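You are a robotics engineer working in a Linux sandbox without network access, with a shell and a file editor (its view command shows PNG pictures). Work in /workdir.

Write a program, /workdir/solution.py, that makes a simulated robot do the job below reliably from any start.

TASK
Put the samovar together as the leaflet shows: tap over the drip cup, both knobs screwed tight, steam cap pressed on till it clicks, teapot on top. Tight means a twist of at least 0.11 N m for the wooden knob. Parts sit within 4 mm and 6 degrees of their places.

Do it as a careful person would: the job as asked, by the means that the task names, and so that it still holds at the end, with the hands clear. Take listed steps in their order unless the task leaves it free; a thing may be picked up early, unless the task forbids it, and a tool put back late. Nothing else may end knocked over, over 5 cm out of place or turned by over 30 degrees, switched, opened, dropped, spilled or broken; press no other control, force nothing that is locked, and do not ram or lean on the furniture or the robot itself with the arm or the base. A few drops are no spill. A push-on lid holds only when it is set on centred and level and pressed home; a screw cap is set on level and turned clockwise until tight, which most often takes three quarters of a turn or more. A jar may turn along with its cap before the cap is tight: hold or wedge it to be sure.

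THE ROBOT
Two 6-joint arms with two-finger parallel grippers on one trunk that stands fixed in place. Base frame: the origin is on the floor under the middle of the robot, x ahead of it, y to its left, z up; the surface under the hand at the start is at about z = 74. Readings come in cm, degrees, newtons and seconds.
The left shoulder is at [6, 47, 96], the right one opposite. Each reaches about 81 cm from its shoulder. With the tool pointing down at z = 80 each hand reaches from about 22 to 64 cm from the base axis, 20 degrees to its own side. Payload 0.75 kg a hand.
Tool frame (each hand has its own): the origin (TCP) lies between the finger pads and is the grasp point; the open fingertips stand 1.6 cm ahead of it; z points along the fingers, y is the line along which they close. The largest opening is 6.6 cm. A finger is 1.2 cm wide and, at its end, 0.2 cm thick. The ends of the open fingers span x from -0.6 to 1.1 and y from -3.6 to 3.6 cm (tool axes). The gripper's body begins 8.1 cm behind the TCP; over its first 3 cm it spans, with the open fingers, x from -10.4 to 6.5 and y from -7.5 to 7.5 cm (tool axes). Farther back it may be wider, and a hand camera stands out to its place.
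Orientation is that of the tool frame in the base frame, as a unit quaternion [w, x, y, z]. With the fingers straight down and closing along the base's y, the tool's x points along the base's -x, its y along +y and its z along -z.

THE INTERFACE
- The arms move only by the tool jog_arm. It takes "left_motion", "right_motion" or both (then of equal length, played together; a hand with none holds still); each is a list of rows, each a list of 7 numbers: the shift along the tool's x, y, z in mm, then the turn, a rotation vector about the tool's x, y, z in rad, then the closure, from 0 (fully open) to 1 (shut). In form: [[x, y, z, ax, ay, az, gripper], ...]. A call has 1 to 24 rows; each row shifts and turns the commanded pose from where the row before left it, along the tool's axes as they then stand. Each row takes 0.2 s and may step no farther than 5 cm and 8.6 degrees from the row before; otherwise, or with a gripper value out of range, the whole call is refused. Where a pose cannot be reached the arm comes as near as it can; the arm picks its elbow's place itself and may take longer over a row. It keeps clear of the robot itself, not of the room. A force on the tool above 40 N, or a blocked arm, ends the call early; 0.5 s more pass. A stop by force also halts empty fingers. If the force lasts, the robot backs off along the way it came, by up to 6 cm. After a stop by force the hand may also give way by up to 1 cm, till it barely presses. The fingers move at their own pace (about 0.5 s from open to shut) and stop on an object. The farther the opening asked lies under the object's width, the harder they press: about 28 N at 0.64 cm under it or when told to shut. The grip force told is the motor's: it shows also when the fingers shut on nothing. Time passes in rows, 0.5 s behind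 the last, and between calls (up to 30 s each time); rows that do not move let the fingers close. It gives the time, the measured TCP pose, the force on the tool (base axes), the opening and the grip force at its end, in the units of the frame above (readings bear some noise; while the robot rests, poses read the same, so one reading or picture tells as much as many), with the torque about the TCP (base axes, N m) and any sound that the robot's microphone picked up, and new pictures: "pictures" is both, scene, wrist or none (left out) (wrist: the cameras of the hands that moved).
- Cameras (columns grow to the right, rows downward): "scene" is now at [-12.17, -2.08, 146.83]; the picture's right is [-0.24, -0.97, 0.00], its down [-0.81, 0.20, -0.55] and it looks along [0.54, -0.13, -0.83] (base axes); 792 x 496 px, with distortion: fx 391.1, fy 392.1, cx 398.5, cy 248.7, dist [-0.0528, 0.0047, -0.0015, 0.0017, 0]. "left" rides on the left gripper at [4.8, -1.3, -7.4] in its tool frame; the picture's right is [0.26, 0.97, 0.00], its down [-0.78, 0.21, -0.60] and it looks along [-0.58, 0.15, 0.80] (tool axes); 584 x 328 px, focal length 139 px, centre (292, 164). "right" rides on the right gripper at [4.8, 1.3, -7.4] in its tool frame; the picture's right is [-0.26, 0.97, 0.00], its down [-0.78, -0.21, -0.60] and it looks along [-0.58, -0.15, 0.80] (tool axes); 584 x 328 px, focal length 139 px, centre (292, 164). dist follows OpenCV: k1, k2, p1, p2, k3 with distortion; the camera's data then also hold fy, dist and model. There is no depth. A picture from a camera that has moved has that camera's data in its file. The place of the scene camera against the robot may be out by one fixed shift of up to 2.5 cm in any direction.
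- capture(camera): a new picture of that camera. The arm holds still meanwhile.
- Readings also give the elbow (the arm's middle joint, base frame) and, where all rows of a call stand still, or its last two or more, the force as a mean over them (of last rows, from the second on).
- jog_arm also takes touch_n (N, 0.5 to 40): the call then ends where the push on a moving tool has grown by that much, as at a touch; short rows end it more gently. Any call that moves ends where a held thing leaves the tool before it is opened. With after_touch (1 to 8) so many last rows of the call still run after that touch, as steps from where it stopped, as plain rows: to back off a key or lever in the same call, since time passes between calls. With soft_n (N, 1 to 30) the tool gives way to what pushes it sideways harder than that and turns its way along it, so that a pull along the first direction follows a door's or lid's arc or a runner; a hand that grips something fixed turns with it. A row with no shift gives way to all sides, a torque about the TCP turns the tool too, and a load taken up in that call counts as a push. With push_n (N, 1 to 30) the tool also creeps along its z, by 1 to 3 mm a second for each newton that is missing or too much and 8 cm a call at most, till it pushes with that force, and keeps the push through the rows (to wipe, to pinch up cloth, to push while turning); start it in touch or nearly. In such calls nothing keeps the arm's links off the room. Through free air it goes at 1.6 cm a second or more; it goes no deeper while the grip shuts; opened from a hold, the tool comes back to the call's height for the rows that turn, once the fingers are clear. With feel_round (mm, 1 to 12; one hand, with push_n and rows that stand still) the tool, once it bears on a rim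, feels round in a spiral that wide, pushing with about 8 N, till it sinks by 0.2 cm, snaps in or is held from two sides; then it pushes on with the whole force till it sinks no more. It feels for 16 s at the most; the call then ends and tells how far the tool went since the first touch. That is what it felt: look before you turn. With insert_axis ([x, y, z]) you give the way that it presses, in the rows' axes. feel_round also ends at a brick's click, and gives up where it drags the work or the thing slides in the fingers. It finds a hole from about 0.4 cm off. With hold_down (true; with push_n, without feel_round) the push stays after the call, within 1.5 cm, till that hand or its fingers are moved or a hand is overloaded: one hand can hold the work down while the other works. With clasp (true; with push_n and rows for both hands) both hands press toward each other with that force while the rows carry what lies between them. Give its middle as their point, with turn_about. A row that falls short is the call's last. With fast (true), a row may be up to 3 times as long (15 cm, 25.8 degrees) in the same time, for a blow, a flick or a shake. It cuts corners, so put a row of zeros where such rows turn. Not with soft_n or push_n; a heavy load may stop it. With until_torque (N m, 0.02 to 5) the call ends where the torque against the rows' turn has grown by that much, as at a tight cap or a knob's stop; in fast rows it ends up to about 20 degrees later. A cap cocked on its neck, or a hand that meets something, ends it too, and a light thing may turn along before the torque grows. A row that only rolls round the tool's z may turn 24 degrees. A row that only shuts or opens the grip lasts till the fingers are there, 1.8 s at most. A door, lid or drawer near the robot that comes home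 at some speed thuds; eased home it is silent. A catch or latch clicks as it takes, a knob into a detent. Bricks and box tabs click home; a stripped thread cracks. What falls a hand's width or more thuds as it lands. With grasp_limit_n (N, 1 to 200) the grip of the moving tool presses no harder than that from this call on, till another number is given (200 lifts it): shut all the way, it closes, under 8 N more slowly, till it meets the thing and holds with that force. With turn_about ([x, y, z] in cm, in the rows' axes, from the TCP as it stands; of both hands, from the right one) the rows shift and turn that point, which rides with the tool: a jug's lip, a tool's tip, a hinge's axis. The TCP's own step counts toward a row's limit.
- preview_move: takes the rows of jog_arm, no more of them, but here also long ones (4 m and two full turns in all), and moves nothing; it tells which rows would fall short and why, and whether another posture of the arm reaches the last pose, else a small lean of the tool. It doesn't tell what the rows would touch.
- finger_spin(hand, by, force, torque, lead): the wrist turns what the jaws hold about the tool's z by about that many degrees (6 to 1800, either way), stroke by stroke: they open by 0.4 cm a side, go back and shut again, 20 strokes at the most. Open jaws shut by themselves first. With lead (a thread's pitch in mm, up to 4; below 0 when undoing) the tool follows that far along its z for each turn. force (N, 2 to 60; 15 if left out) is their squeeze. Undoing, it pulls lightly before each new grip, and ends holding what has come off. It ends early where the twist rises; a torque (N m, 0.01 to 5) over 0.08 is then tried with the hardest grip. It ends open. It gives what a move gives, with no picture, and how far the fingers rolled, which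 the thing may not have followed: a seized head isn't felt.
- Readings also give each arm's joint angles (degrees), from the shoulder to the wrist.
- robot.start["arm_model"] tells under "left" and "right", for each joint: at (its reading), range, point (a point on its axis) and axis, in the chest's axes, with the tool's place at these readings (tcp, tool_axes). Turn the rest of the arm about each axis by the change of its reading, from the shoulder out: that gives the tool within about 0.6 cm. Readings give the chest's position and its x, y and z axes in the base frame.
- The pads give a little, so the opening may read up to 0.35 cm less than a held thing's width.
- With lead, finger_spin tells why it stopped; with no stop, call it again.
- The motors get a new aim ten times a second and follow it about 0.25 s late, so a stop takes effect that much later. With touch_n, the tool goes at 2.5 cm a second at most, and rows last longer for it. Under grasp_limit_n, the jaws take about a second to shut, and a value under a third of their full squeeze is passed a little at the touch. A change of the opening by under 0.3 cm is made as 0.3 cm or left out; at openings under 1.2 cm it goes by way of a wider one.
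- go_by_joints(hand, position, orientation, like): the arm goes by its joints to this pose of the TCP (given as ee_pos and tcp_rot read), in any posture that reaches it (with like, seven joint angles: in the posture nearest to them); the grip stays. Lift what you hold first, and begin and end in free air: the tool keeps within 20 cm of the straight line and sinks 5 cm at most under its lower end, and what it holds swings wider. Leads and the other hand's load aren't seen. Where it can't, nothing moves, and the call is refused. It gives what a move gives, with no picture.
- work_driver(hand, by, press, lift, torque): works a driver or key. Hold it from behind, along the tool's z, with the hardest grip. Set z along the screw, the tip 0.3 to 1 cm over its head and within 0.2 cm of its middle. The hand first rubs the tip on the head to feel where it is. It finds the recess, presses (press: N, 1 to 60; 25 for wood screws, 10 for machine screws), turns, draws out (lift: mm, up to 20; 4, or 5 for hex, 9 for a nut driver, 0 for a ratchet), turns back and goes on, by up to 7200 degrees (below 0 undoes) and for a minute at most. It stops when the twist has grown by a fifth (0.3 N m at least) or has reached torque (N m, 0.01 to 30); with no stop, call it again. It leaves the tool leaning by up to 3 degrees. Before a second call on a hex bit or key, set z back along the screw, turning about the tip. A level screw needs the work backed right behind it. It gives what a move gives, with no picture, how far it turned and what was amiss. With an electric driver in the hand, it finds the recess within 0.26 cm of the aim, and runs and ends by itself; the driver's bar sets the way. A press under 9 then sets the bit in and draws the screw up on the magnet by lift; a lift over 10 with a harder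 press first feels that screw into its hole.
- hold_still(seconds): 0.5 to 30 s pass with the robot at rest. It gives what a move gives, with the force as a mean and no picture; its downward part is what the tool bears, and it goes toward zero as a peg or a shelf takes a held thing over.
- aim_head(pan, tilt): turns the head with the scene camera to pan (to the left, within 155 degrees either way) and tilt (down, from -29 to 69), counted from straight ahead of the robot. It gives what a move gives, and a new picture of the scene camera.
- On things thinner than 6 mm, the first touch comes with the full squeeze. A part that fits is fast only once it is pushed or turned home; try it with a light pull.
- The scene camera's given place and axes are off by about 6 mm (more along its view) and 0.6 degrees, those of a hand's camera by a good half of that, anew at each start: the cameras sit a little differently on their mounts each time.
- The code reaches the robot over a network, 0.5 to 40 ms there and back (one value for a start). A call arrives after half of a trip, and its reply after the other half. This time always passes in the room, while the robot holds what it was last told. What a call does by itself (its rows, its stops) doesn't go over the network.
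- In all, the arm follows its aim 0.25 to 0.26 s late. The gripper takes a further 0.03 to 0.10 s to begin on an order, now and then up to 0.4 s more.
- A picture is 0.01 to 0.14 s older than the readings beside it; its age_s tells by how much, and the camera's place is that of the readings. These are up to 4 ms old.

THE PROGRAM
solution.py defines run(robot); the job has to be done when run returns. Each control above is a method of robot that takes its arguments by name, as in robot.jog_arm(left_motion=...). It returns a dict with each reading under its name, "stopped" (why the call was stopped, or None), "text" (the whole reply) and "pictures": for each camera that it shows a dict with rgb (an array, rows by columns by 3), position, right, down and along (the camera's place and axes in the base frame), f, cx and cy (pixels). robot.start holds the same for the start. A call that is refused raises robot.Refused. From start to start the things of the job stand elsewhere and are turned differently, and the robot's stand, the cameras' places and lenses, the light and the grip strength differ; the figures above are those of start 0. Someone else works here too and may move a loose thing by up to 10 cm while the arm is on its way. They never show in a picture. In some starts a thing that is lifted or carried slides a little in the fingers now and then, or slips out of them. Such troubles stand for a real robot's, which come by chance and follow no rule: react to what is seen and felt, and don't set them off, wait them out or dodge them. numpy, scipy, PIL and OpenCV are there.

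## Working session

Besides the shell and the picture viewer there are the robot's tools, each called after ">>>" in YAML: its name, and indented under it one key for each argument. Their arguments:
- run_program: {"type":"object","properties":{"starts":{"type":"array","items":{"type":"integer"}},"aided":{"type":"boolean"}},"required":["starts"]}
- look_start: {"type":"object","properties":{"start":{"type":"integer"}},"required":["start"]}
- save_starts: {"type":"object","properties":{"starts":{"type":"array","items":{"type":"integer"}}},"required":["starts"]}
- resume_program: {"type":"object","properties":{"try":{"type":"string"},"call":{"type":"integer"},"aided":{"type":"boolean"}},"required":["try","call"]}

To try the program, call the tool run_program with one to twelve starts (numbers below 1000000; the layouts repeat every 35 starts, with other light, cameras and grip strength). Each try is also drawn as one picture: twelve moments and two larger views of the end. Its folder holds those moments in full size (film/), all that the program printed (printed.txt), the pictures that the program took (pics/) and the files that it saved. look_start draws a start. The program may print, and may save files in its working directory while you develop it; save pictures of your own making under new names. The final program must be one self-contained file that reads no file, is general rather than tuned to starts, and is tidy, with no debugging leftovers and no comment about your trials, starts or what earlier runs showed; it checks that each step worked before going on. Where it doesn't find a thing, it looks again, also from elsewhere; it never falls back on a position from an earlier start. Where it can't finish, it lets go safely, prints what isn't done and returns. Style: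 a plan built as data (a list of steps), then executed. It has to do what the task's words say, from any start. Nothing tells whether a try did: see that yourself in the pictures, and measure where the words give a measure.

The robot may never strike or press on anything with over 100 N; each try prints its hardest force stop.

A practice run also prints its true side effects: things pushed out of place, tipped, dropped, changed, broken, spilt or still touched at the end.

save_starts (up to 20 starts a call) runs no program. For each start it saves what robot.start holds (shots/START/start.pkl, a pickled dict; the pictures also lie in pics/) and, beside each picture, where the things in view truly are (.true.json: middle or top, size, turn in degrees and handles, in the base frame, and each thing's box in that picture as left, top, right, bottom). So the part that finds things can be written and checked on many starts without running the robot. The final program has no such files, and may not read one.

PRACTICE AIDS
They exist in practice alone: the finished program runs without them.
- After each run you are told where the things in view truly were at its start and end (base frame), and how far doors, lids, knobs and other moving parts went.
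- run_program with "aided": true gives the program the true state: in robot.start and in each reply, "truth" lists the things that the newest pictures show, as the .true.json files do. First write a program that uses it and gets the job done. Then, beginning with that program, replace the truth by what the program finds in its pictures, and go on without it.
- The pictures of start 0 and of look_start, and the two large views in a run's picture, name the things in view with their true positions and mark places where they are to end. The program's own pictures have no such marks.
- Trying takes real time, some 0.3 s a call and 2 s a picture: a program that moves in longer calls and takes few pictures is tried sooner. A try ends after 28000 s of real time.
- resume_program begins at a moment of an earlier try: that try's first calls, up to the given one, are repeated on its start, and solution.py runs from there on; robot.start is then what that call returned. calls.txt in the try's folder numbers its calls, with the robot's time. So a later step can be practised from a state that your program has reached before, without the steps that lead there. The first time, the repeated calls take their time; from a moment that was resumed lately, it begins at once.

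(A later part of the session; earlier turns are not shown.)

```bash
cd /workdir/dev; cat src/80_rig.py
```

```text
# ---------------------------------------------------------------- rig

PARKED = {hand: solve(hand, shift(26, SHOULDERS[hand][1], 109) @ DOWN) for hand in HANDS}
MODEL_ERROR = spread(.035, .05, .3, .3)
SLIPPED, PUSHED = spread(.6, .6, 6, 6), spread(2, .03, .2, 8)


class Rig:
    """The robot's arms and cameras, and what they have shown so far."""

    def __init__(self, robot):
        self.robot, self.belief, self.reply = robot, Belief(), robot.start
        self.known, self.fastened, self.twins, self.handled, self.snaps = [], [], {}, set(), 0
        for hand in HANDS:
            self.belief.read(hand, read_joints(robot.start, hand))
            mount = inv(read_pose(robot.start, hand)) @ Picture(robot.start['pictures'][hand]).pose
            self.belief.enter(hand + ' camera', mount, spread(.3, .35, .25, .25), hand)
        self.arms = {hand: Arm(hand, self.call, self.belief) for hand in HANDS}

    def call(self, control, **arguments):
        try:
            self.reply = getattr(self.robot, control)(**arguments)
        except self.robot.Refused as refusal:
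            raise Trouble(f'a move was refused: {refusal}') from None
        self.snaps += any(sound in (self.reply.get('heard') or '') for sound in ('snap', 'click'))
        for hand in HANDS:
            self.belief.read(hand, read_joints(self.reply, hand))
        record(self, control, arguments)  #dev
        return self.reply

    def things(self, without=()):
        return [(PARTS[name].shape, self.belief.pose(name)) for name in self.known if name not in without]

    def play(self, name, slide, swing):
        """The covariance of a held part's slip between the pads, by so many cm and degrees."""
        pads = self.belief.pose(self.belief.parents[name]) @ shift(PAD)
        x, y, z = pads[:3, :3].T
        ways = np.array([np.r_[x, 0, 0, 0] * slide, np.r_[z, 0, 0, 0] * slide,
                         np.r_[np.cross(y, self.belief.pose(name)[:3, 3] - pads[:3, 3]), y] * np.radians(swing)])
        return ways.T @ ways

    def picture(self, source):
        """A new picture of the scene camera or of a hand's, with the robot itself masked."""
        shot = self.robot.capture(camera=source)
        record_shot(self, shot)  #dev
        picture = Picture(shot['pictures'][source], self.belief.pose(source + ' camera'))
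        picture.camera = source + ' camera'
        if source in HANDS:
            for hull, side in itertools.product(FINGER_HULLS, (1, -1)):
                corners = apply(self.arms[source].tool, (np.array(hull) + Y * self.reply[source + '_width'] / 2) * [1, side, 1])
                cv2.fillConvexPoly(picture.free, cv2.convexHull(np.clip(picture.project(corners), -3e3, 3e3).astype(np.int32)), 0)
            picture.free = cv2.erode(picture.free, np.ones((5, 5)))
            picture.free[285:] = 0
        hide_platform(picture)
        balls = [ball for hand in HANDS if hand != source for ball in zip(*arm_balls(hand, self.arms[hand].joints, hand_balls(WIDEST)))]
        return covered(picture, [(Shape(0, [], [(0, 0, radius, -radius, radius)]), shift(middle)) for middle, radius in balls])

    def calibrate(self, hand, data):
        """Learn where a hand's camera sits from a picture of its open fingers."""
        picture = Picture(data)
        picture.camera = hand + ' camera'
        return self.spot(picture, hand, finger_shape(hand), needed=.6)

    def spot(self, picture, name, shape, starts=None, needed=.45, slack=np.zeros((6, 6))):
        """Fit a thing from the best of starts, or near where it is believed, and learn from the fit. None: too little of it shows.

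        slack is the covariance of a move that it may have made unnoticed.
        """
        picture.pose, prior = self.belief.pose(picture.camera), self.belief.pose(name)
        screens = self.things([name])
        count = len(placed_marks(picture, shape, prior, screens)[0])
        if count < 18:
            return None
        doubt = self.belief.relation(name, picture.camera)[1] + slack
        loose = 3 * doubt + 4 * MODEL_ERROR
        pixel = norm(prior[:3, 3] + prior[:3, 2] * shape.height - picture.pose[:3, 3]) / picture.focal[0]
        span, swing = 2.8 * np.sqrt(np.linalg.eigvalsh(doubt[:3, :3])[-1]), 2.3 * np.sqrt(doubt[5, 5])
        pitch = min(5 * pixel / max(shape.radius, 1), .25)
        if not starts and (span > 3 * pixel or swing > pitch):
            yaws = np.degrees(np.arange(-int(swing / pitch), int(swing / pitch) + 1) * pitch)
            starts = [prior] + search(picture, shape, prior, span, yaws, screens, (-.9, 0, .9) if span > 1.5 else (0,), 4)
        fits = [refine(picture, shape, start, prior, loose, screens) for start in starts or [prior]]
        pose, information, share, seen = max(fits, key=lambda fit: fit[2] * min(fit[3], count))
        if shape is LID and seen:
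            pose, information = self.fit_lid(picture, pose, prior, loose)
        step = between(prior, pose)
        blur = inv(np.eye(6) + information @ MODEL_ERROR)
        information, pull = blur @ information, blur @ (information + inv(loose)) @ step
        surprise = step @ inv(loose) @ step
        good = bool(share > needed and seen > .6 * count and surprise < 12)
        trace_spot(self, picture, picture.camera, name, shape, screens, pose, step, share, seen, count, surprise, good)  #dev
        if good:
            if slack.any():
                self.belief.loosen(name, slack)
            self.belief.learn(name, picture.camera, information, pull)
        return good

    def fit_lid(self, picture, pose, prior, doubt):
        """The lid's pose and the information about it, which tells of its turn only where that shows plainly."""
        knobs = [name for name in self.fastened if STEPS[name].finish == 'screw']
        studs, screens = [STEPS[name].seat[:2] for name in knobs], self.things(['ring lid', *knobs])
        turned, plain = best_turn(picture, lid_pins(studs), pose, np.clip(80 * np.sqrt(doubt[5, 5]), 12, 30), screens)
        say('    pins', plain, heading((inv(prior) @ turned)[:3, 0]))  #dev
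        shape, pose = (lid_pins(studs, LID_RINGS.edges), turned) if plain else (LID_RINGS, pose)
        return refine(picture, shape, pose, prior, doubt, screens, ROUNDS[2:])[:2]

    def weigh_twin(self, picture, name):
        """Gather evidence on whether a part on the table stands as believed or the other way round."""
        shape, pose = PARTS[name].shape, self.belief.pose(name)
        picture.pose, poses = self.belief.pose(picture.camera), [pose, swung(shape, pose, 180)]
        if shape is LID:
            poses[1] = best_turn(picture, lid_pins(), poses[1], 165, self.things([name]))[0]
        fits = [refine(picture, shape, start, start, spread(.5, .1, 1, 3), self.things([name]))[2:] for start in poses]
        if max(share for share, _ in fits) > .45:
            self.twins[name] += evidence(*fits[0]) - evidence(*fits[1])
            say('    twin', name, self.twins[name])  #dev
        if self.twins[name] < 0:
            self.belief.enter(name, poses[1], spread(.5, .03, .2, 4))
            self.twins[name] *= -1
        if self.twins[name] > 40:
            del self.twins[name]

    def find(self, picture, name, middle=(50, 0), span=66):
        """Search a picture for a part on the table, and take it up into the belief."""
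        part, picture.pose = PARTS[name], self.belief.pose(picture.camera)
        self.known = [other for other in self.known if other != name]
        say('   find', name)  #dev
        rests = part.rests + part.falls * (name in self.handled)
        found = locate(covered(picture, self.things([name, *self.belief.riders(name)])), tones(picture), part, rests, middle, span)
        if found:
            fitted, resting = found
            faceless = part.turns == ANY_TURN and lean(resting) < 45
            self.belief.enter(name, resting, spread(2, .03, .2, .1 if faceless else 8))
            self.known = [other for other in PARTS if other in self.known or other == name]
            self.spot(picture, name, part.shape, [fitted], needed=.3)
            if part.turns == ONE_WAY or lean(resting) > 45:
                self.twins[name] = 0.
                self.weigh_twin(picture, name)
        return bool(found)

    def study(self, picture):
        """Learn from all parts in a picture; tells for each whether it is where it was believed."""
        eye, zoom = picture.pose[:3, 3], picture.focal[0] / 139
        reach = {name: norm(self.belief.pose(name)[:3, 3] - eye) / zoom for name in self.known}
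        order = sorted(self.known, key=lambda name: reach[name] / PARTS[name].shape.radius ** .5)
        seen = {name: self.spot(picture, name, PARTS[name].shape) for name in order if reach[name] < 25 + 5 * PARTS[name].shape.radius}
        for name, good in seen.items():
            pose = self.belief.pose(name)
            if good is None or self.belief.parents[name]:
                continue
            if not good and vanished(covered(picture, self.things([name])), tones(picture), PARTS[name].shape, pose):
                say('VANISHED', name)  #dev
                seen[name] = self.find(picture, name, pose[:2, 3], 14)
            elif name in self.twins:
                self.weigh_twin(picture, name)
        return seen

    def look(self, source, name=None):
        """Learn from a new picture; tells whether the named part shows, where it was believed or nearby."""
        picture = self.picture(source)
        good = self.study(picture).get(name)
        if good is not False or name not in self.known:
            return good
        shape, pose, parent = PARTS[name].shape, self.belief.pose(name), self.belief.parents[name]
        if parent in HANDS:
            pads = self.belief.pose(parent) @ shift(PAD)
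            slides = np.array([shift(x, 0, z) for x, z in itertools.product((-.5, 0, .5), repeat=2)])
            guesses = [(shape, slides, .4, 2)]
            if shape is CAP:
                guesses += [(CAP_BEFORE_BRASS, slides[[4]], .1, 1), (CAP_BEFORE_BRASS, slides, .4, 2)]
            if shape.radius > 4:
                guesses += [(shape, turn(Y, range(-32, 33, 4)), .4, 16)]
            return any(self.spot(picture, name, looks, list(pads @ slips @ inv(pads) @ pose), .58, self.play(name, slide, swing))
                       for looks, slips, slide, swing in guesses)
        if self.spot(picture, name, shape, needed=.55, slack=SLIPPED if parent else PUSHED):
            return True
        return not parent and self.find(picture, name, pose[:2, 3], 14)

    def watch(self, hand, name, creep):
        """Look at a held part, which may have crept by about so much in the fingers."""
        self.belief.loosen(name, self.play(name, creep, 10 * creep))
        if self.look(hand, name) is False:  #dev
            say('UNSEEN in hand', name)  #dev
        return  #dev
        self.look(hand, name)
```

```bash
cd /workdir/dev; cat src/88_approach.py src/90_hands.py
```

```text
# ---------------------------------------------------------------- approach

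POKES = np.array([(0, 0)] * 2 + [turn(Z, angle)[:2, 0] * .27 for angle in (0, 180, 60, 240, 120, 300)]
                 + [turn(Z, angle)[:2, 0] * .48 for angle in range(30, 390, 60)])
THREAD, PITCH = .6, .1  # cm that a knob goes down while it is screwed on, and in one turn
SUNK = .11  # cm by which a knob on its stud lies lower than on the stud's tip


class Approach:
    """A held part on its way down into a seat that is depth deep, at a place in the frame of what it goes onto."""

    def __init__(self, rig, hand, name, onto, place, depth):
        self.rig, self.belief, self.arm = rig, rig.belief, rig.arms[hand]
        self.name, self.onto, self.place, self.depth = name, onto, place, depth

    @property
    def goal(self):
        return self.belief.pose(self.onto) @ self.place

    @property
    def height(self):
        return self.belief.pose(self.name)[2, 3] - self.goal[2, 3]

    def tool(self, height, aside=(0, 0)):
        """The tool's pose that has the part so high over its goal."""
        return shift(aside, height) @ self.goal @ inv(self.belief.offsets[self.name])

    def settle(self, tool, across, up):
        self.arm.settle(tool, self.belief.offsets[self.name][:3, 3], across, up)
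        say('  settled', between(self.goal, self.belief.pose(self.name)) * [1, 1, 1, 57, 57, 57], true_gap(self.rig, self.name))  #dev

    def hover(self):
        self.arm.glide(self.tool(self.depth + 1))
        self.rig.watch(self.arm.hand, self.name, .03)

    def aim(self, aside=(0, 0), across=.07):
        """Come to where a dip leads to the seat's mouth, or so far aside from it."""
        start = self.arm.before_dip(self.tool(self.depth - .12, aside), .62)
        self.arm.glide(start)
        self.settle(start, across, .2)

    def poke(self, aside):
        """Let the part down till it is just inside the seat, or on its rim."""
        self.aim(aside)
        self.arm.dip(self.height - self.depth + .5)
        say('  poke', aside, between(self.goal, self.belief.pose(self.name)) * [1, 1, 1, 57, 57, 57], true_gap(self.rig, self.name))  #dev

    def insert(self):
        """Lower the part till it is nearly home, trying round about if it lands on the rim."""
        for count, aside in enumerate(POKES):
            if count % 3 == 0:
                self.hover()
            self.poke(aside)
            say(f'  sunk {self.depth - self.height:.2f}')  #dev
            if self.depth - self.height > min(.33, .55 * self.depth):
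                break
        else:
            raise Trouble(f'the {self.name} does not go in')
        for _ in range(int(2.5 * self.depth)):
            if self.height > .85:
                self.arm.glide(self.tool(max(self.height - .7, .5), aside), free=False)
        if self.height > 1:
            raise Trouble(f'the {self.name} sticks')

    def set_down(self, height, centred):
        """Bring the part to so high over its goal; where its seat will not centre it, the arm has to."""
        if self.depth:
            self.insert()
        else:
            self.hover()
            self.aim(across=.3)
        if centred:
            self.rig.watch(self.arm.hand, self.name, .02)
            self.settle(self.tool(height), .07, .1)
        else:
            self.arm.dip(self.height - height, resistance=3)

    def hooked(self):
        """Whether the lid comes along when the knob is lifted a little; if so, both are set down again."""
        lid, down = self.belief.pose(self.onto), self.arm.tool
        self.arm.glide(raised(down, .9), free=False)
        picture = self.rig.picture(self.arm.hand)
        lifted = refine(picture, LID, raised(lid, .2), lid, spread(.2, .4, 3, 2), self.rig.things([self.onto]))[0]
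        say('  hooked?', ((lifted - lid) @ self.place)[2, 3], self.arm.tool[2, 3] - down[2, 3], true_gap(self.rig, self.onto))  #dev
        if ((lifted - lid) @ self.place)[2, 3] < .35:
            return False
        self.arm.glide(raised(down, -.1), free=False)
        return True

    def catch_thread(self):
        """Set a knob on its stud. It is on if it sinks deeper than it did beside the hole, or if it holds the lid."""
        self.hover()
        sideways, outward = unit(self.arm.tool[:2, 1]), self.goal[:2, 3] - self.belief.pose(self.onto)[:2, 3]
        self.poke(np.copysign(.6, sideways @ outward) * sideways)
        self.belief.gauge(self.name, self.onto, self.belief.pose(self.name)[:3, 3], Z, self.depth - self.height, .02)
        on_tip = self.arm.joints
        for aside in POKES:
            if self.hooked():
                return
            self.hover()
            self.poke(aside)
            say(f'  sunk {self.belief.tool(self.arm.hand, on_tip)[0][2, 3] - self.arm.tool[2, 3]:.2f}')  #dev
            if self.belief.tool(self.arm.hand, on_tip)[0][2, 3] - self.arm.tool[2, 3] > SUNK:
                return
        raise Trouble(f'the {self.name} does not find its stud')
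# ---------------------------------------------------------------- handling

ON_TABLE, HELD_BY = spread(50, .03, .2, 500), spread(.2, 50, 500, 500)
RELEASE_HEIGHTS = {'drop': .35, 'rest': .25, 'centre': .25, 'stand': -.15}  # cm over the seat
STROKE = 170.  # degrees that the wrist rolls either way
FREE_TURN, MOST_TURN = 1950, 2900  # degrees
RISING, TIGHT = .04, .155  # N m beyond the wrist's friction
LEAN_PER_TWIST = 1.8  # cm for a N m
SCREW_PUSH = 1.5  # N
HARDEST_PRESS = 28.  # N
SHUT = .12  # cm of opening under which the fingers are empty


class Worker(Planner):
    """Picks parts up, carries them and sets them down, looking before each touch."""

    def __init__(self, robot):
        super().__init__(robot)
        self.held = None

    def forget(self, name):
        """Give up what is believed of a part, so that it is searched for anew; one that bears others stays under them."""
        if not self.belief.riders(name):
            self.belief.hang(name, None)
            self.known = [other for other in self.known if other != name]

    def rest_on_seat(self, name):
        """Take it as known that a part is down on its seat, however it is turned."""
        step = STEPS[name]
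        seat = raised(self.seat(name), THREAD * (step.finish == 'screw'))
        seat = seat @ turn(Z, heading((inv(seat) @ self.belief.pose(name))[:3, 0]))
        self.belief.pin(name, step.onto, seat, spread(50 if step.finish == 'centre' else .15, .05, 1, 500))

    def lose(self, name):
        """A part has left the fingers: it lies in its seat if it was just over that, else who knows where."""
        step = STEPS[name]
        offset = (self.belief.pose(name) - self.seat(name))[:3, 3] if step.onto in self.done else np.full(3, np.inf)
        if norm(offset[:2]) < 1.5 and offset[2] < step.depth + 1:
            self.belief.hang(name, step.onto)
            self.belief.loosen(name, spread(.4, 3, 5, 3))
            self.rest_on_seat(name)
        else:
            self.belief.hang(name, None)
            self.forget(name)

    def confirm(self, hand, name):
        """Look whether a part that has left the fingers lies where it is believed; in doubt, with the head too."""
        if self.look(hand, name) is False and not self.belief.riders(name):
            say('UNCONFIRMED', name)  #dev
            if not self.overlook(name):
                self.forget(name)
                raise Trouble(f'the {name} is not where it was left')

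    def check(self, hand, name):
        """Look, and insist that a part on the table is about where it was believed."""
        before = self.belief.pose(name)
        if not self.look(hand, name) and not self.belief.parents[name]:
            self.forget(name)
            raise Trouble(f'the {name} does not show where it was')
        moved = between(before, self.belief.pose(name))
        if norm(moved[:2]) > 2 or norm(moved[3:]) > .2:
            raise Trouble(f'the {name} has moved')

    def grasp(self, name, leg):
        arm, grips, belief = self.arms[leg.hand], leg.grips, self.belief

        def tool(height=0.):
            return raised(belief.pose(name) @ leg.grip, height)

        if self.missing():
            raise Trouble('lost sight of ' + ', '.join(self.missing()))
        arm.set_fingers(grips.opening)
        self.go(leg.hand, belief.readings_for(leg.hand, tool(grips.rise + 1)))
        self.check(leg.hand, name)
        arm.glide(tool(grips.rise - 2))
        self.check(leg.hand, name)
        arm.settle(tool(grips.rise - 2), PAD, across=.13, up=.3)
        arm.glide(tool(.1))
        arm.settle(tool(), PAD, across=.15, tries=6)
        say('  pick', name, leg.hand, 'miss', between(arm.tool, tool()), arm.joints, true_gap(self, name))  #dev
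        arm.bear(0)
        self.handled.add(name)
        width = arm.set_fingers(0)
        say('  width', width)  #dev
        if not max(grips.width - .6, SHUT) < width < grips.width + 1:
            self.forget(name)
            raise Trouble(f'the fingers missed the {name}')
        belief.hang(name, leg.hand)
        belief.loosen(name, spread(.15, .1, 1.5, 1.5))

    def drag(self, name, leg):
        """Turn a part on its seat, or slide it on the table, bearing some of its weight."""
        arm, belief, under = self.arms[leg.hand], self.belief, self.belief.parents[name]
        place = inv(belief.pose(under)) @ leg.goal
        self.grasp(name, leg)
        leg = leg._replace(goal=belief.pose(under) @ place)
        arm.bear(0 if under else min(leg.grips.load, BORNE_IN_SLIDING))
        for share in (0, .8, .5):
            behind = (arm.aim - arm.aims_for(arm.joints)) * [1, 0, 0, 1, 0, 1] * share
            step = between(belief.pose(name), leg.goal)
            count = int(max(norm(step[:2]), 15 * abs(step[5])) / .6) + 2
            poses = slid(belief.pose(name), leg.goal, np.arange(1, count + 1) / count) @ inv(belief.offsets[name])
            for piece in np.array_split(poses, count // 12 + 1):
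                arm.send(arm.aims_for(np.array([belief.readings_for(leg.hand, pose) for pose in piece])) + behind)
                say('  drag', between(leg.goal, belief.pose(name)) * [1, 1, 1, 57, 57, 57], self.reply[leg.hand + '_width'], self.reply[leg.hand + '_contact_force'])  #dev
        belief.loosen(name, spread(.1, .1, 1, 2) if under else spread(.4, .2, 1, 6))
        self.let_go(name, leg, under)
        if under:
            self.rest_on_seat(name)
        self.look(leg.hand, name)
        say('  dragged', between(leg.goal, belief.pose(name)) * [1, 1, 1, 57, 57, 57], true_gap(self, name))  #dev

    def lift(self, name, leg):
        arm, belief = self.arms[leg.hand], self.belief
        lifted = raised(arm.tool, 3)
        belief.loads[leg.hand] = leg.grips.load
        arm.bear(leg.grips.load)
        for _ in range(3):
            if arm.tool[2, 3] < lifted[2, 3] - .7:
                arm.glide(lifted)
        self.held = name, leg
        point = apply(belief.pose(name) @ leg.grip, PAD[None])[0]
        belief.gauge(name, leg.hand, point, arm.tool[:3, 1], (arm.tool[:3, 3] - point) @ arm.tool[:3, 1], .04)
        self.watch(leg.hand, name, 0)
        say('  in hand', between(inv(leg.grip), belief.offsets[name]) * [1, 1, 1, 57, 57, 57], true_gap(self, name))  #dev

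    def fasten(self, name):
        """Take it as known that a part is fixed on its seat."""
        self.held = None
        self.belief.enter(name, shift(STEPS[name].seat), spread(.02, .04, .2, .1), STEPS[name].onto)

    def screw(self, name, leg, free_turn):
        """Turn a knob on its stud: by whole strokes for free_turn degrees, then little by little till it is tight.

        The twist would turn the lid along, so the hand leans the other way as it grows.
        """
        arm, lid = self.arms[leg.hand], self.belief.pose(STEPS[name].onto)
        self.fasten(name)
        arm.bear(-SCREW_PUSH)
        against = unit(np.cross(Z, arm.tool[:3, 3] - lid[:3, 3]))
        leaning = np.linalg.solve(jacobian(chain(leg.hand, arm.joints)), np.r_[against, 0, 0, 0])
        stud, easy, turned, twists, twist = arm.tool[:3, 3], arm.aim, 0, [], 0
        while twist < TIGHT:
            if turned > MOST_TURN:
                self.belief.hang(name, leg.hand)
                self.held = name, leg
                raise Trouble(f'the {name} does not get tight')
            if arm.aim[5] > STROKE - (60 if twist > RISING else 5):
                arm.send(np.r_[easy[:5], arm.aim[5] - 7 * twist][None])
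                holding = arm.tool
                arm.set_fingers(leg.grips.width + .8)
                say('  sprang', (arm.tool - holding)[:3, 3])  #dev
                if norm((arm.tool - holding)[:2, 3]) > .2:
                    arm.settle(holding, across=.12, up=.3)
                arm.roll(-STROKE)
                easy = arm.lowered(arm.aim, PITCH * (twist < RISING))
                arm.send(easy[None])
                if arm.set_fingers(0) < leg.grips.width - .6:
                    self.forget(name)
                    raise Trouble(f'the {name} has come off its stud')
            step = min(STROKE - arm.aim[5], 3 if twist > RISING else max(free_turn - turned, 6))
            if step > 6:
                arm.roll(arm.aim[5] + step, until_torque=2 * TIGHT)
            else:
                arm.send(np.r_[(easy + leaning * LEAN_PER_TWIST * twist * (twist > RISING))[:5], arm.aim[5] + step][None])
            turned += step
            easy = easy + leaning * ((stud - arm.tool[:3, 3]) @ against) * min(step / 60, .6)
            twists.append(self.reply[leg.hand + '_wrist_torque'][2])
            twist = np.mean(twists[-3:]) - min(np.median(twists), .05)
            if twist > RISING or step > 6: say(f'  TURN {turned:.0f} {twists[-1]} {twist:.3f}', self.reply[leg.hand + '_contact_force'], arm.tool[:3, 3] - self.belief.pose(name)[:3, 3])  #dev
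        self.fastened.append(name)

    def press(self, name, leg, snaps):
        """Push a cap down, little by little, till a snap is heard."""
        arm = self.arms[leg.hand]
        free, forces = arm.aims_for(arm.joints), []
        while self.snaps == snaps:
            forces.append(arm.send(np.array([arm.lowered(arm.aim, .2)] * 3))[leg.hand + '_mean force'][2])
            say('  press', forces[-1], arm.tool[2, 3])  #dev
            if self.snaps == snaps and (forces[-1] > HARDEST_PRESS or len(forces) > 16):
                arm.send(np.linspace(arm.aim, free, 4))
                raise Trouble(f'the {name} does not click')
        self.fasten(name)
        self.fastened.append(name)

    def let_go(self, name, leg, onto):
        arm, belief = self.arms[leg.hand], self.belief
        self.held = None
        if belief.parents[name] == leg.hand:
            belief.hang(name, onto)
            belief.loosen(name, spread(.2, .15, 2, 1))
        else:
            belief.loosen(onto, spread(.1, .02, .2, 5))
            belief.loosen('urn', spread(.05, .02, .2, 2))
            belief.pin(name, leg.hand, shift((arm.tool @ inv(leg.grip) - belief.pose(name))[:3, 3]) @ belief.pose(name), HELD_BY)
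        if onto is None:
            belief.pin(name, None, leg.goal, ON_TABLE)
        belief.loads[leg.hand] = 0
        arm.bear(0)
        arm.set_fingers(min(self.reply[leg.hand + '_width'] + 1.1, leg.grips.opening))
        say('  opened', between(belief.pose(name) @ leg.grip, arm.tool) * [1, 1, 1, 57, 57, 57])  #dev
        arm.glide(raised(arm.tool, leg.grips.rise), pace=.5, free=False)

    def deliver(self, name, leg):
        """Take the held part to the leg's end, and leave it there."""
        belief, snaps = self.belief, self.snaps
        step = STEPS[name] if leg.final else Step(name, None, None, 0., 'stand')
        place, thread = inv(belief.pose(step.onto)) @ leg.goal, THREAD * (step.finish == 'screw')
        approach = Approach(self, leg.hand, name, step.onto, raised(place, thread), step.depth - thread)
        self.go(leg.hand, belief.readings_for(leg.hand, approach.tool(step.depth + 2.5)))
        self.watch(leg.hand, name, .1)
        if step.finish == 'screw':
            approach.catch_thread()
            self.screw(name, leg, FREE_TURN)
        elif step.finish == 'press':
            approach.insert()
            self.press(name, leg, snaps)
        else:
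            approach.set_down(RELEASE_HEIGHTS[step.finish], step.finish == 'centre')
        say('  down', between(approach.goal, belief.pose(name)) * [1, 1, 1, 57, 57, 57])  #dev
        felt_home = leg.final and name not in self.fastened and approach.height < .5
        self.let_go(name, leg, step.onto)
        if felt_home and PARTS[name].shape.radius < 4:  # a picture of so small a part tells less
            self.rest_on_seat(name)
        self.confirm(leg.hand, step.onto if name in self.fastened else name)
        say('  placed', name, between(approach.goal, belief.pose(name)) * [1, 1, 1, 57, 57, 57], true_gap(self, name))  #dev

    def screw_on(self, name, leg):
        """Finish a knob that was left on its stud."""
        self.grasp(name, leg)
        self.screw(name, leg, 0)
        self.let_go(name, leg, STEPS[name].onto)
        self.look(leg.hand, STEPS[name].onto)

    def carry(self, name, leg):
        """Take a part along one leg of its way. A wide one will hide its seat, so that is looked at first."""
        say('LEG', name, leg.hand, f'cost {leg.cost:.1f}', leg.final, self.belief.pose(name)[:3, 3].round(), '->', leg.goal[:3, 3].round(), f'yaw {heading(leg.goal[:3, 0]):.0f} lean {lean(leg.goal):.0f} tilt {180 - lean(leg.goal @ leg.grip):.0f}')  #dev
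        onto = STEPS[name].onto if leg.final else None
        place = inv(self.belief.pose(onto)) @ leg.goal
        if onto and PARTS[name].shape.radius > 6 and not self.belief.parents[name]:
            self.go(leg.hand, self.belief.readings_for(leg.hand, raised(leg.goal @ leg.grip, STEPS[name].depth + 1)))
            self.look(leg.hand)
        self.grasp(name, leg)
        self.lift(name, leg)
        self.deliver(name, leg._replace(goal=self.belief.pose(onto) @ place))

    def recover(self):
        """After trouble: get both hands empty and clear of all things."""
        for hand, arm in self.arms.items():
            name, leg = self.held if self.held and self.held[1].hand == hand else (None, None)
            width, lost = self.reply[hand + '_width'], []
            if name and width < max(leg.grips.width - .6, SHUT):
                name = self.held = None
            if not name:
                lost = [part for part in PARTS if self.belief.parents.get(part) == hand]
                for part in lost:
                    self.lose(part)
                self.belief.loads[hand] = arm.load = 0
                if arm.closure == 1:
                    arm.set_fingers(min(width + 1.5, WIDEST))
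            if clearance(*arm_balls(hand, arm.joints, hand_balls(width)), self.things()) < 2 or arm.adrift:
                arm.glide(raised(arm.tool, 6), free=False)
            if name:
                self.deliver(name, self.leg_aside(name, leg))
            for part in set(lost) & set(self.known):
                self.confirm(hand, part)
```

```bash
cd /workdir/dev; cat src/95_job.py src/70_arm.py
```

```text
# ---------------------------------------------------------------- the job

TRIES = 6
ELBOW_ROOM = Shape(20, [], [(0, 0, 13, 0, 20)])


class Builder(Worker):
    """Carries out the steps of the plan."""

    def unblock(self, name, plan, keep_clear, depth):
        """Move aside a part that leaves plan no room for this one. False: there is none."""
        other = self.blocker(name, plan) if depth < 2 else None
        if other:
            self.stage(other, keep_clear + [(ELBOW_ROOM, shift(self.belief.pose(name)[:2, 3], TABLE))], depth + 1)
        return bool(other)

    def stage(self, name, keep_clear, depth=0, insist=True):
        """Move a part till it can be taken straight to its seat when its turn comes; returns that last leg."""
        def plan(without=()):
            return self.next_leg(name, without, keep_clear)

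        for _ in range(6):
            leg = plan()
            if leg.final or np.isinf(leg.cost) and not insist:
                return leg
            if np.isfinite(leg.cost):
                self.carry(name, leg)
            elif not np.allclose(self.lifting_place(name), self.belief.pose(name)):
                self.slide(name, self.lifting_place(name), keep_clear, depth)
            elif not self.unblock(name, plan, keep_clear, depth):
                break
        raise Trouble(f'no way leads the {name} to its seat')

    def stage_all(self, name, path, keep_clear):
        """Clear a part's path, and make sure that it will put no other part out of reach."""
        for other in self.loose():
            pose = self.belief.pose(other)
            if other not in (name, 'foot'):
                in_the_way = gaps_to(name, path, [(PARTS[other].shape, pose)]).min() < 1.2
                self.stage(other, keep_clear, insist=in_the_way or name != 'foot')

    def slide(self, name, goal, keep_clear=(), depth=0):
        def plan(without=()):
            return self.slide_leg(name, goal, without)

        path = slid(self.belief.pose(name), goal, np.linspace(0, 1, 16))
        keep_clear = list(keep_clear) + [(PARTS[name].shape, pose) for pose in path]
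        if depth == 0:
            self.stage_all(name, path, keep_clear)
        for _ in range(4):
            leg = plan()
            if np.isfinite(leg.cost):
                say('SLIDE', name, leg.hand, f'cost {leg.cost:.1f}', leg.final, self.belief.pose(name)[:3, 3], f'yaw {heading(self.belief.pose(name)[:3, 0]):.0f} ->', leg.goal[:3, 3], f'yaw {heading(leg.goal[:3, 0]):.0f} tilt {180 - lean(leg.goal @ leg.grip):.0f}')  #dev
                return self.drag(name, leg)
            if not self.unblock(name, plan, keep_clear, depth):
                break
        raise Trouble(f'no room to take hold of the {name}')

    def set_up(self, name):
        """Slide the foot till it stands where both hands can build on it."""
        for _ in range(7):
            if not self.choose_site():
                return
            self.slide(name, self.site)
        raise Trouble(f'the {name} does not follow')

    def bring(self, name):
        if name in self.twins and PARTS[name].turns == ONE_WAY:
            self.overlook()
        if name == 'urn':
            self.stage_all(name, self.seat(name)[None], [])
        on_its_stud = STEPS[name].finish == 'screw' and self.belief.parents[name] == STEPS[name].onto
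        (self.screw_on if on_its_stud else self.carry)(name, self.stage(name, []))

    def seated(self, name, strictness):
        """Whether a part is down on its seat, however it is turned."""
        step = STEPS[name]
        if self.belief.parents[name] != step.onto or step.finish in ('screw', 'press'):
            return name in self.fastened
        unsure = PARTS[name].turns != ANY_TURN and self.belief.relation(name, step.onto)[1][5, 5] > np.radians(1.3) ** 2
        say('  yaw doubt', name, np.degrees(self.belief.relation(name, step.onto)[1][5, 5] ** .5))  #dev
        if step.finish == 'centre' or unsure:
            self.overlook()
        offset = inv(self.seat(name)) @ self.belief.pose(name)
        say('  misfit', name, between(np.eye(4), offset) * [1, 1, 1, 57, 57, 57], true_gap(self, name))  #dev
        room = .4 * max(strictness, .7) if step.finish == 'centre' else 1.2
        if (offset[2, 3] > .45 or lean(offset) > 4.5 or norm(offset[:2, 3]) > room) and not self.belief.riders(name):
            return False
        self.rest_on_seat(name)
        return True

    def askew(self, name):
        """By how many degrees a seated part is turned from how it ought to be."""
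        turns, offset = PARTS[name].turns, inv(self.seat(name)) @ self.belief.pose(name)
        return 0 if turns == ANY_TURN else min(wrap(heading(offset[:3, 0]) - np.array(turns)), key=abs)

    def put(self, name):
        """Bring a part to its seat, and set it right there, to within a share of what the task allows."""
        self.done = [other for other in self.done if other != name]
        for strictness in (.55, .55, .65, .8, 1):
            if not self.seated(name, strictness):
                self.bring(name)
            elif abs(self.askew(name)) > 6 * strictness:
                self.slide(name, self.belief.pose(name) @ turn(Z, -self.askew(name)), depth=2)
            else:
                if PARTS[name].turns == ANY_TURN:
                    self.belief.offsets[name] = self.belief.offsets[name] @ turn(Z, -heading(self.belief.offsets[name][:3, 0]))
                return self.done.append(name)
        raise Trouble(f'the {name} does not sit well')

    def do(self, step):
        if self.missing():
            self.survey()
        if step.finish == 'slide':
            self.set_up(step.part)
            self.done.append(step.part)
            return
        for name in (step.part, *step.disturbs):
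            self.put(name)

    def attempt(self, step):
        """Carry out a step, mending what goes wrong on the way. False: it can't be done."""
        for tries in range(TRIES):
            try:
                if tries:
                    self.recover()
                checkpoint(self, step)  #dev
                self.do(step)
                return True
            except Trouble as trouble:
                say('TROUBLE', trouble)  #dev
                print(f'{step.part}: {trouble}')
        return False

    def withdraw(self):
        """End with both hands empty and parked; what can't be put aside is lowered till it touches, and let go."""
        for tries in range(TRIES):
            try:
                if self.held and tries > 2:
                    (name, leg), self.held = self.held, None
                    self.arms[leg.hand].dip(self.belief.pose(name)[2, 3] - TABLE)
                self.recover()
                for hand in HANDS:
                    self.park(hand)
                return
            except Trouble as trouble:
                print(f'withdrawing: {trouble}')


def run(robot):
    builder = Builder(robot)
    builder.wake()
    for step in PLAN:
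        if not builder.attempt(step):
            break
    builder.withdraw()
    undone = builder.loose()
    print('Not done: ' + ', '.join(undone) if undone else 'The samovar is put together.')
# ---------------------------------------------------------------- arm

SAG = np.array([0, -.1, -.5, -.1, .17, 0])  # degrees by which each joint rests off its aim
FRICTION = np.array([.15, .23, .3, .2, .15, .2])  # degrees by which it trails its aim
SAG_PER_TORQUE = np.array([0, .19, .29, .5, .3, 0])
FRICTION_PER_TORQUE = np.array([0, .09, .02, 0, 0, 0])
JUMP = np.array([.07, .1, .12, .16, .14, .12])  # scatter of the place where a joint sticks again


class Trouble(Exception):
    """Something went wrong that a new try may mend."""


class Arm:
    """Moves one arm, making up for the sag and the friction of its joints."""

    def __init__(self, hand, call, belief):
        self.hand, self.call, self.belief = hand, call, belief
        self.closure = self.load = 0.
        self.lose_aim()

    @property
    def joints(self):
        return self.belief.joints[self.hand]

    @property
    def tool(self):
        return self.belief.pose(self.hand)

    def aims_for(self, wanted, ways=0):
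        """The aims that bring the joints to these readings from the sides given, or hold them there."""
        strain = torques(self.hand, wanted, self.load)
        friction = np.diff(self.lags, axis=0)[0] / 2 + FRICTION_PER_TORQUE * abs(strain)
        return wanted - self.lags.mean(0) - SAG_PER_TORQUE * strain + ways * friction

    def lose_aim(self):
        """After a stop the commanded pose is known only roughly, and the lags learnt on the way may be wrong."""
        self.aim, self.adrift = self.joints, True
        self.lags = np.array([SAG - FRICTION, SAG + FRICTION])

    def jump(self, joints):
        """Command these joints outright; only for free air."""
        tool = chain(self.hand, joints)[-1]
        self.call('go_by_joints', hand=self.hand, position=tool[:3, 3].tolist(),
                  orientation=np.roll(Rotation.from_matrix(tool[:3, :3]).as_quat(), 1).tolist(),
                  like=np.insert(joints * READING_SIGNS[self.hand], 2, 0).tolist())
        self.aim, self.adrift = joints, False

    def send(self, aims, **options):
        """Play one row for each set of joint aims."""
        aims = np.clip(aims, *END_STOPS)
        lead = int(abs((aims[0] - self.aim) * JOINT_SWEEP)[:3].sum() / 4)
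        if lead:
            self.send(np.linspace(self.aim, aims[0], lead + 2)[1:-1])
        tools = chain(self.hand, np.vstack([self.aim, aims]))[-1]
        steps = inv(tools[:-1]) @ tools[1:]
        rows = np.c_[steps[:, :3, 3] * 10, Rotation.from_matrix(steps[:, :3, :3]).as_rotvec(), [self.closure] * len(steps)]
        reply = self.call('jog_arm', **{self.hand + '_motion': rows.tolist()}, **options)
        self.aim = aims[-1]
        if reply['stopped']:
            self.lose_aim()
            raise Trouble(f"the {self.hand} arm was stopped: {reply['stopped']}")
        return reply

    def follow(self, wanted, moving=None, free=True):
        """Pass through these joint readings, a row each. In free air the lags are learnt from the outcome."""
        steps = np.diff(np.vstack([self.joints, wanted]), axis=0)
        way = abs(steps).sum(0)
        ways = np.sign(steps) * (way > .1 if moving is None else moving)
        aims = self.aims_for(wanted, ways)
        self.send(np.vstack([aims, aims[-1]]))
        if free:
            miss = np.clip(self.joints - wanted[-1], -2, 2) * .7
            self.lags += miss * np.array([ways[-1] > 0, ways[-1] < 0]) + miss * (way > 3) * np.array([ways[-1] < 0, ways[-1] > 0])
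            band = np.clip(np.diff(self.lags, axis=0)[0] / 2, .3 * FRICTION, 2 * FRICTION + .3)
            self.lags = np.where(ways[-1] > 0, self.lags[0] + band, self.lags[1] - band) + np.array([-band, band])

    def travel(self, corners):
        """Go through joint corners, easing in and out of each stretch."""
        if self.adrift:
            self.jump(self.aim)
        for corner in corners:
            tools = chain(self.hand, np.linspace(self.joints, corner, 9))[-1]
            steps = np.array([between(a, b) for a, b in zip(tools, tools[1:])])
            rows = int(12 * max(norm(steps[:, :3], axis=1).max() / 3.6, norm(steps[:, 3:], axis=1).max() / .12)) + 2
            pieces = rows // 24 + 1
            for end in np.linspace(self.joints, corner, pieces + 1)[1:]:
                self.follow(self.joints + np.outer(eased(min(rows // pieces + 1, 23)), end - self.joints))

    def glide(self, tool, pace=.8, free=True):
        """Go straight to a true pose nearby, by about pace cm a row."""
        start, step = self.tool, between(self.tool, tool)
        rows = min(int(max(norm(step[:3]), 15 * norm(step[3:])) / pace) + 1, 23)
        wanted = np.array([self.belief.readings_for(self.hand, nudge(start, step * share)) for share in eased(rows)])
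        if abs(np.diff(np.vstack([self.joints, wanted]), axis=0)).max() > 12:
            raise Trouble('a straight move would swing the arm')
        self.follow(wanted, free=free)

    def settle(self, tool, point=(0, 0, 0), across=.08, up=.15, tries=12):
        """Inch on till a point of the tool's frame lies where this pose puts it, stirring few joints each time."""
        weights = 1 / np.r_[across, across, up, np.radians([.7] * 3)]
        for _ in range(tries):
            miss = between(self.tool @ shift(point), tool @ shift(point)) * weights
            if max(norm(miss[:2]), abs(miss[2]), norm(miss[3:])) < 1:
                return True
            slopes = self.belief.slopes(self.hand, (self.tool @ shift(point))[:3, 3])
            slopes = slopes[:, self.belief.slots[self.hand]][:, LASTING] * weights[:, None]
            choices = []
            for moving in np.array(list(itertools.product((0, 1), repeat=6))[1:]):
                used = slopes * moving
                change = np.linalg.solve(used.T @ used + .3 * np.eye(6), used.T @ miss)
                choices.append((norm(used @ change - miss) ** 2 + .5 * norm(used * JUMP) ** 2, change, moving))
            _, change, moving = min(choices, key=lambda choice: choice[0])
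            before = self.joints  #dev
            self.follow(self.joints[None] + change, moving)
            say('      inch', miss / weights * [1, 1, 1, 57, 57, 57], 'want', change, 'got', self.joints - before)  #dev
        return False

    def before_dip(self, tool, height):
        """The pose about so high over this one from which a dip leads to it."""
        slopes = jacobian(chain(self.hand, solve(self.hand, tool)))[:, 1]
        return nudge(tool, slopes * height / slopes[2])

    def dip(self, drop, resistance=6.):
        """Sink by the shoulder alone, which strays least. False: the hand met resistance (N) before that."""
        start, aim = self.tool[2, 3], self.aims_for(self.joints, np.eye(6)[1])
        asked, forces, behind = 0., [], []
        while start - self.tool[2, 3] < drop:
            asked += .2
            forces.append(self.send(np.array([self.lowered(aim, asked)] * 3))[self.hand + '_mean force'][2])
            behind.append(asked - start + self.tool[2, 3])
            say(f'      dip {asked:.1f} {start - self.tool[2, 3]:.2f} F {forces[-1]}')  #dev
            if len(forces) > 2 and forces[-1] - np.median(forces[:-2]) > resistance and behind[-1] > behind[-3] + .2 or behind[-1] > 1.6:
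                return False
        return True

    def lowered(self, aim, drop):
        """These aims with the shoulder's changed so that the tool sinks by drop."""
        return aim - np.eye(6)[1] * drop / jacobian(chain(self.hand, self.joints))[2, 1]

    def roll(self, angle, **options):
        """Turn the last joint alone."""
        rows = int(abs(angle - self.aim[5]) / 23) + 1
        return self.send(np.linspace(self.aim, np.r_[self.aim[:5], angle], rows + 1)[1:], **options)

    def bear(self, load, joints=None):
        """Change smoothly to bearing this load, where the arm is or at the given readings."""
        self.load = load
        aim = self.aims_for(self.joints if joints is None else joints)
        rows = min(int(norm((aim - self.aim) * JOINT_SWEEP) / .7) + 1, 22)
        self.send(np.vstack([np.linspace(self.aim, aim, rows + 1)[1:], aim, aim]))

    def set_fingers(self, opening, **options):
        """Open or shut the fingers; returns the opening that they reach."""
        self.closure = float(np.clip(1 - opening / WIDEST, 0, 1))
        return self.send(np.array([self.aim] * 3), **options)[self.hand + '_width']


def eased(count):
    shares = np.arange(1, count + 1) / count
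    return shares * shares * (3 - 2 * shares)
```

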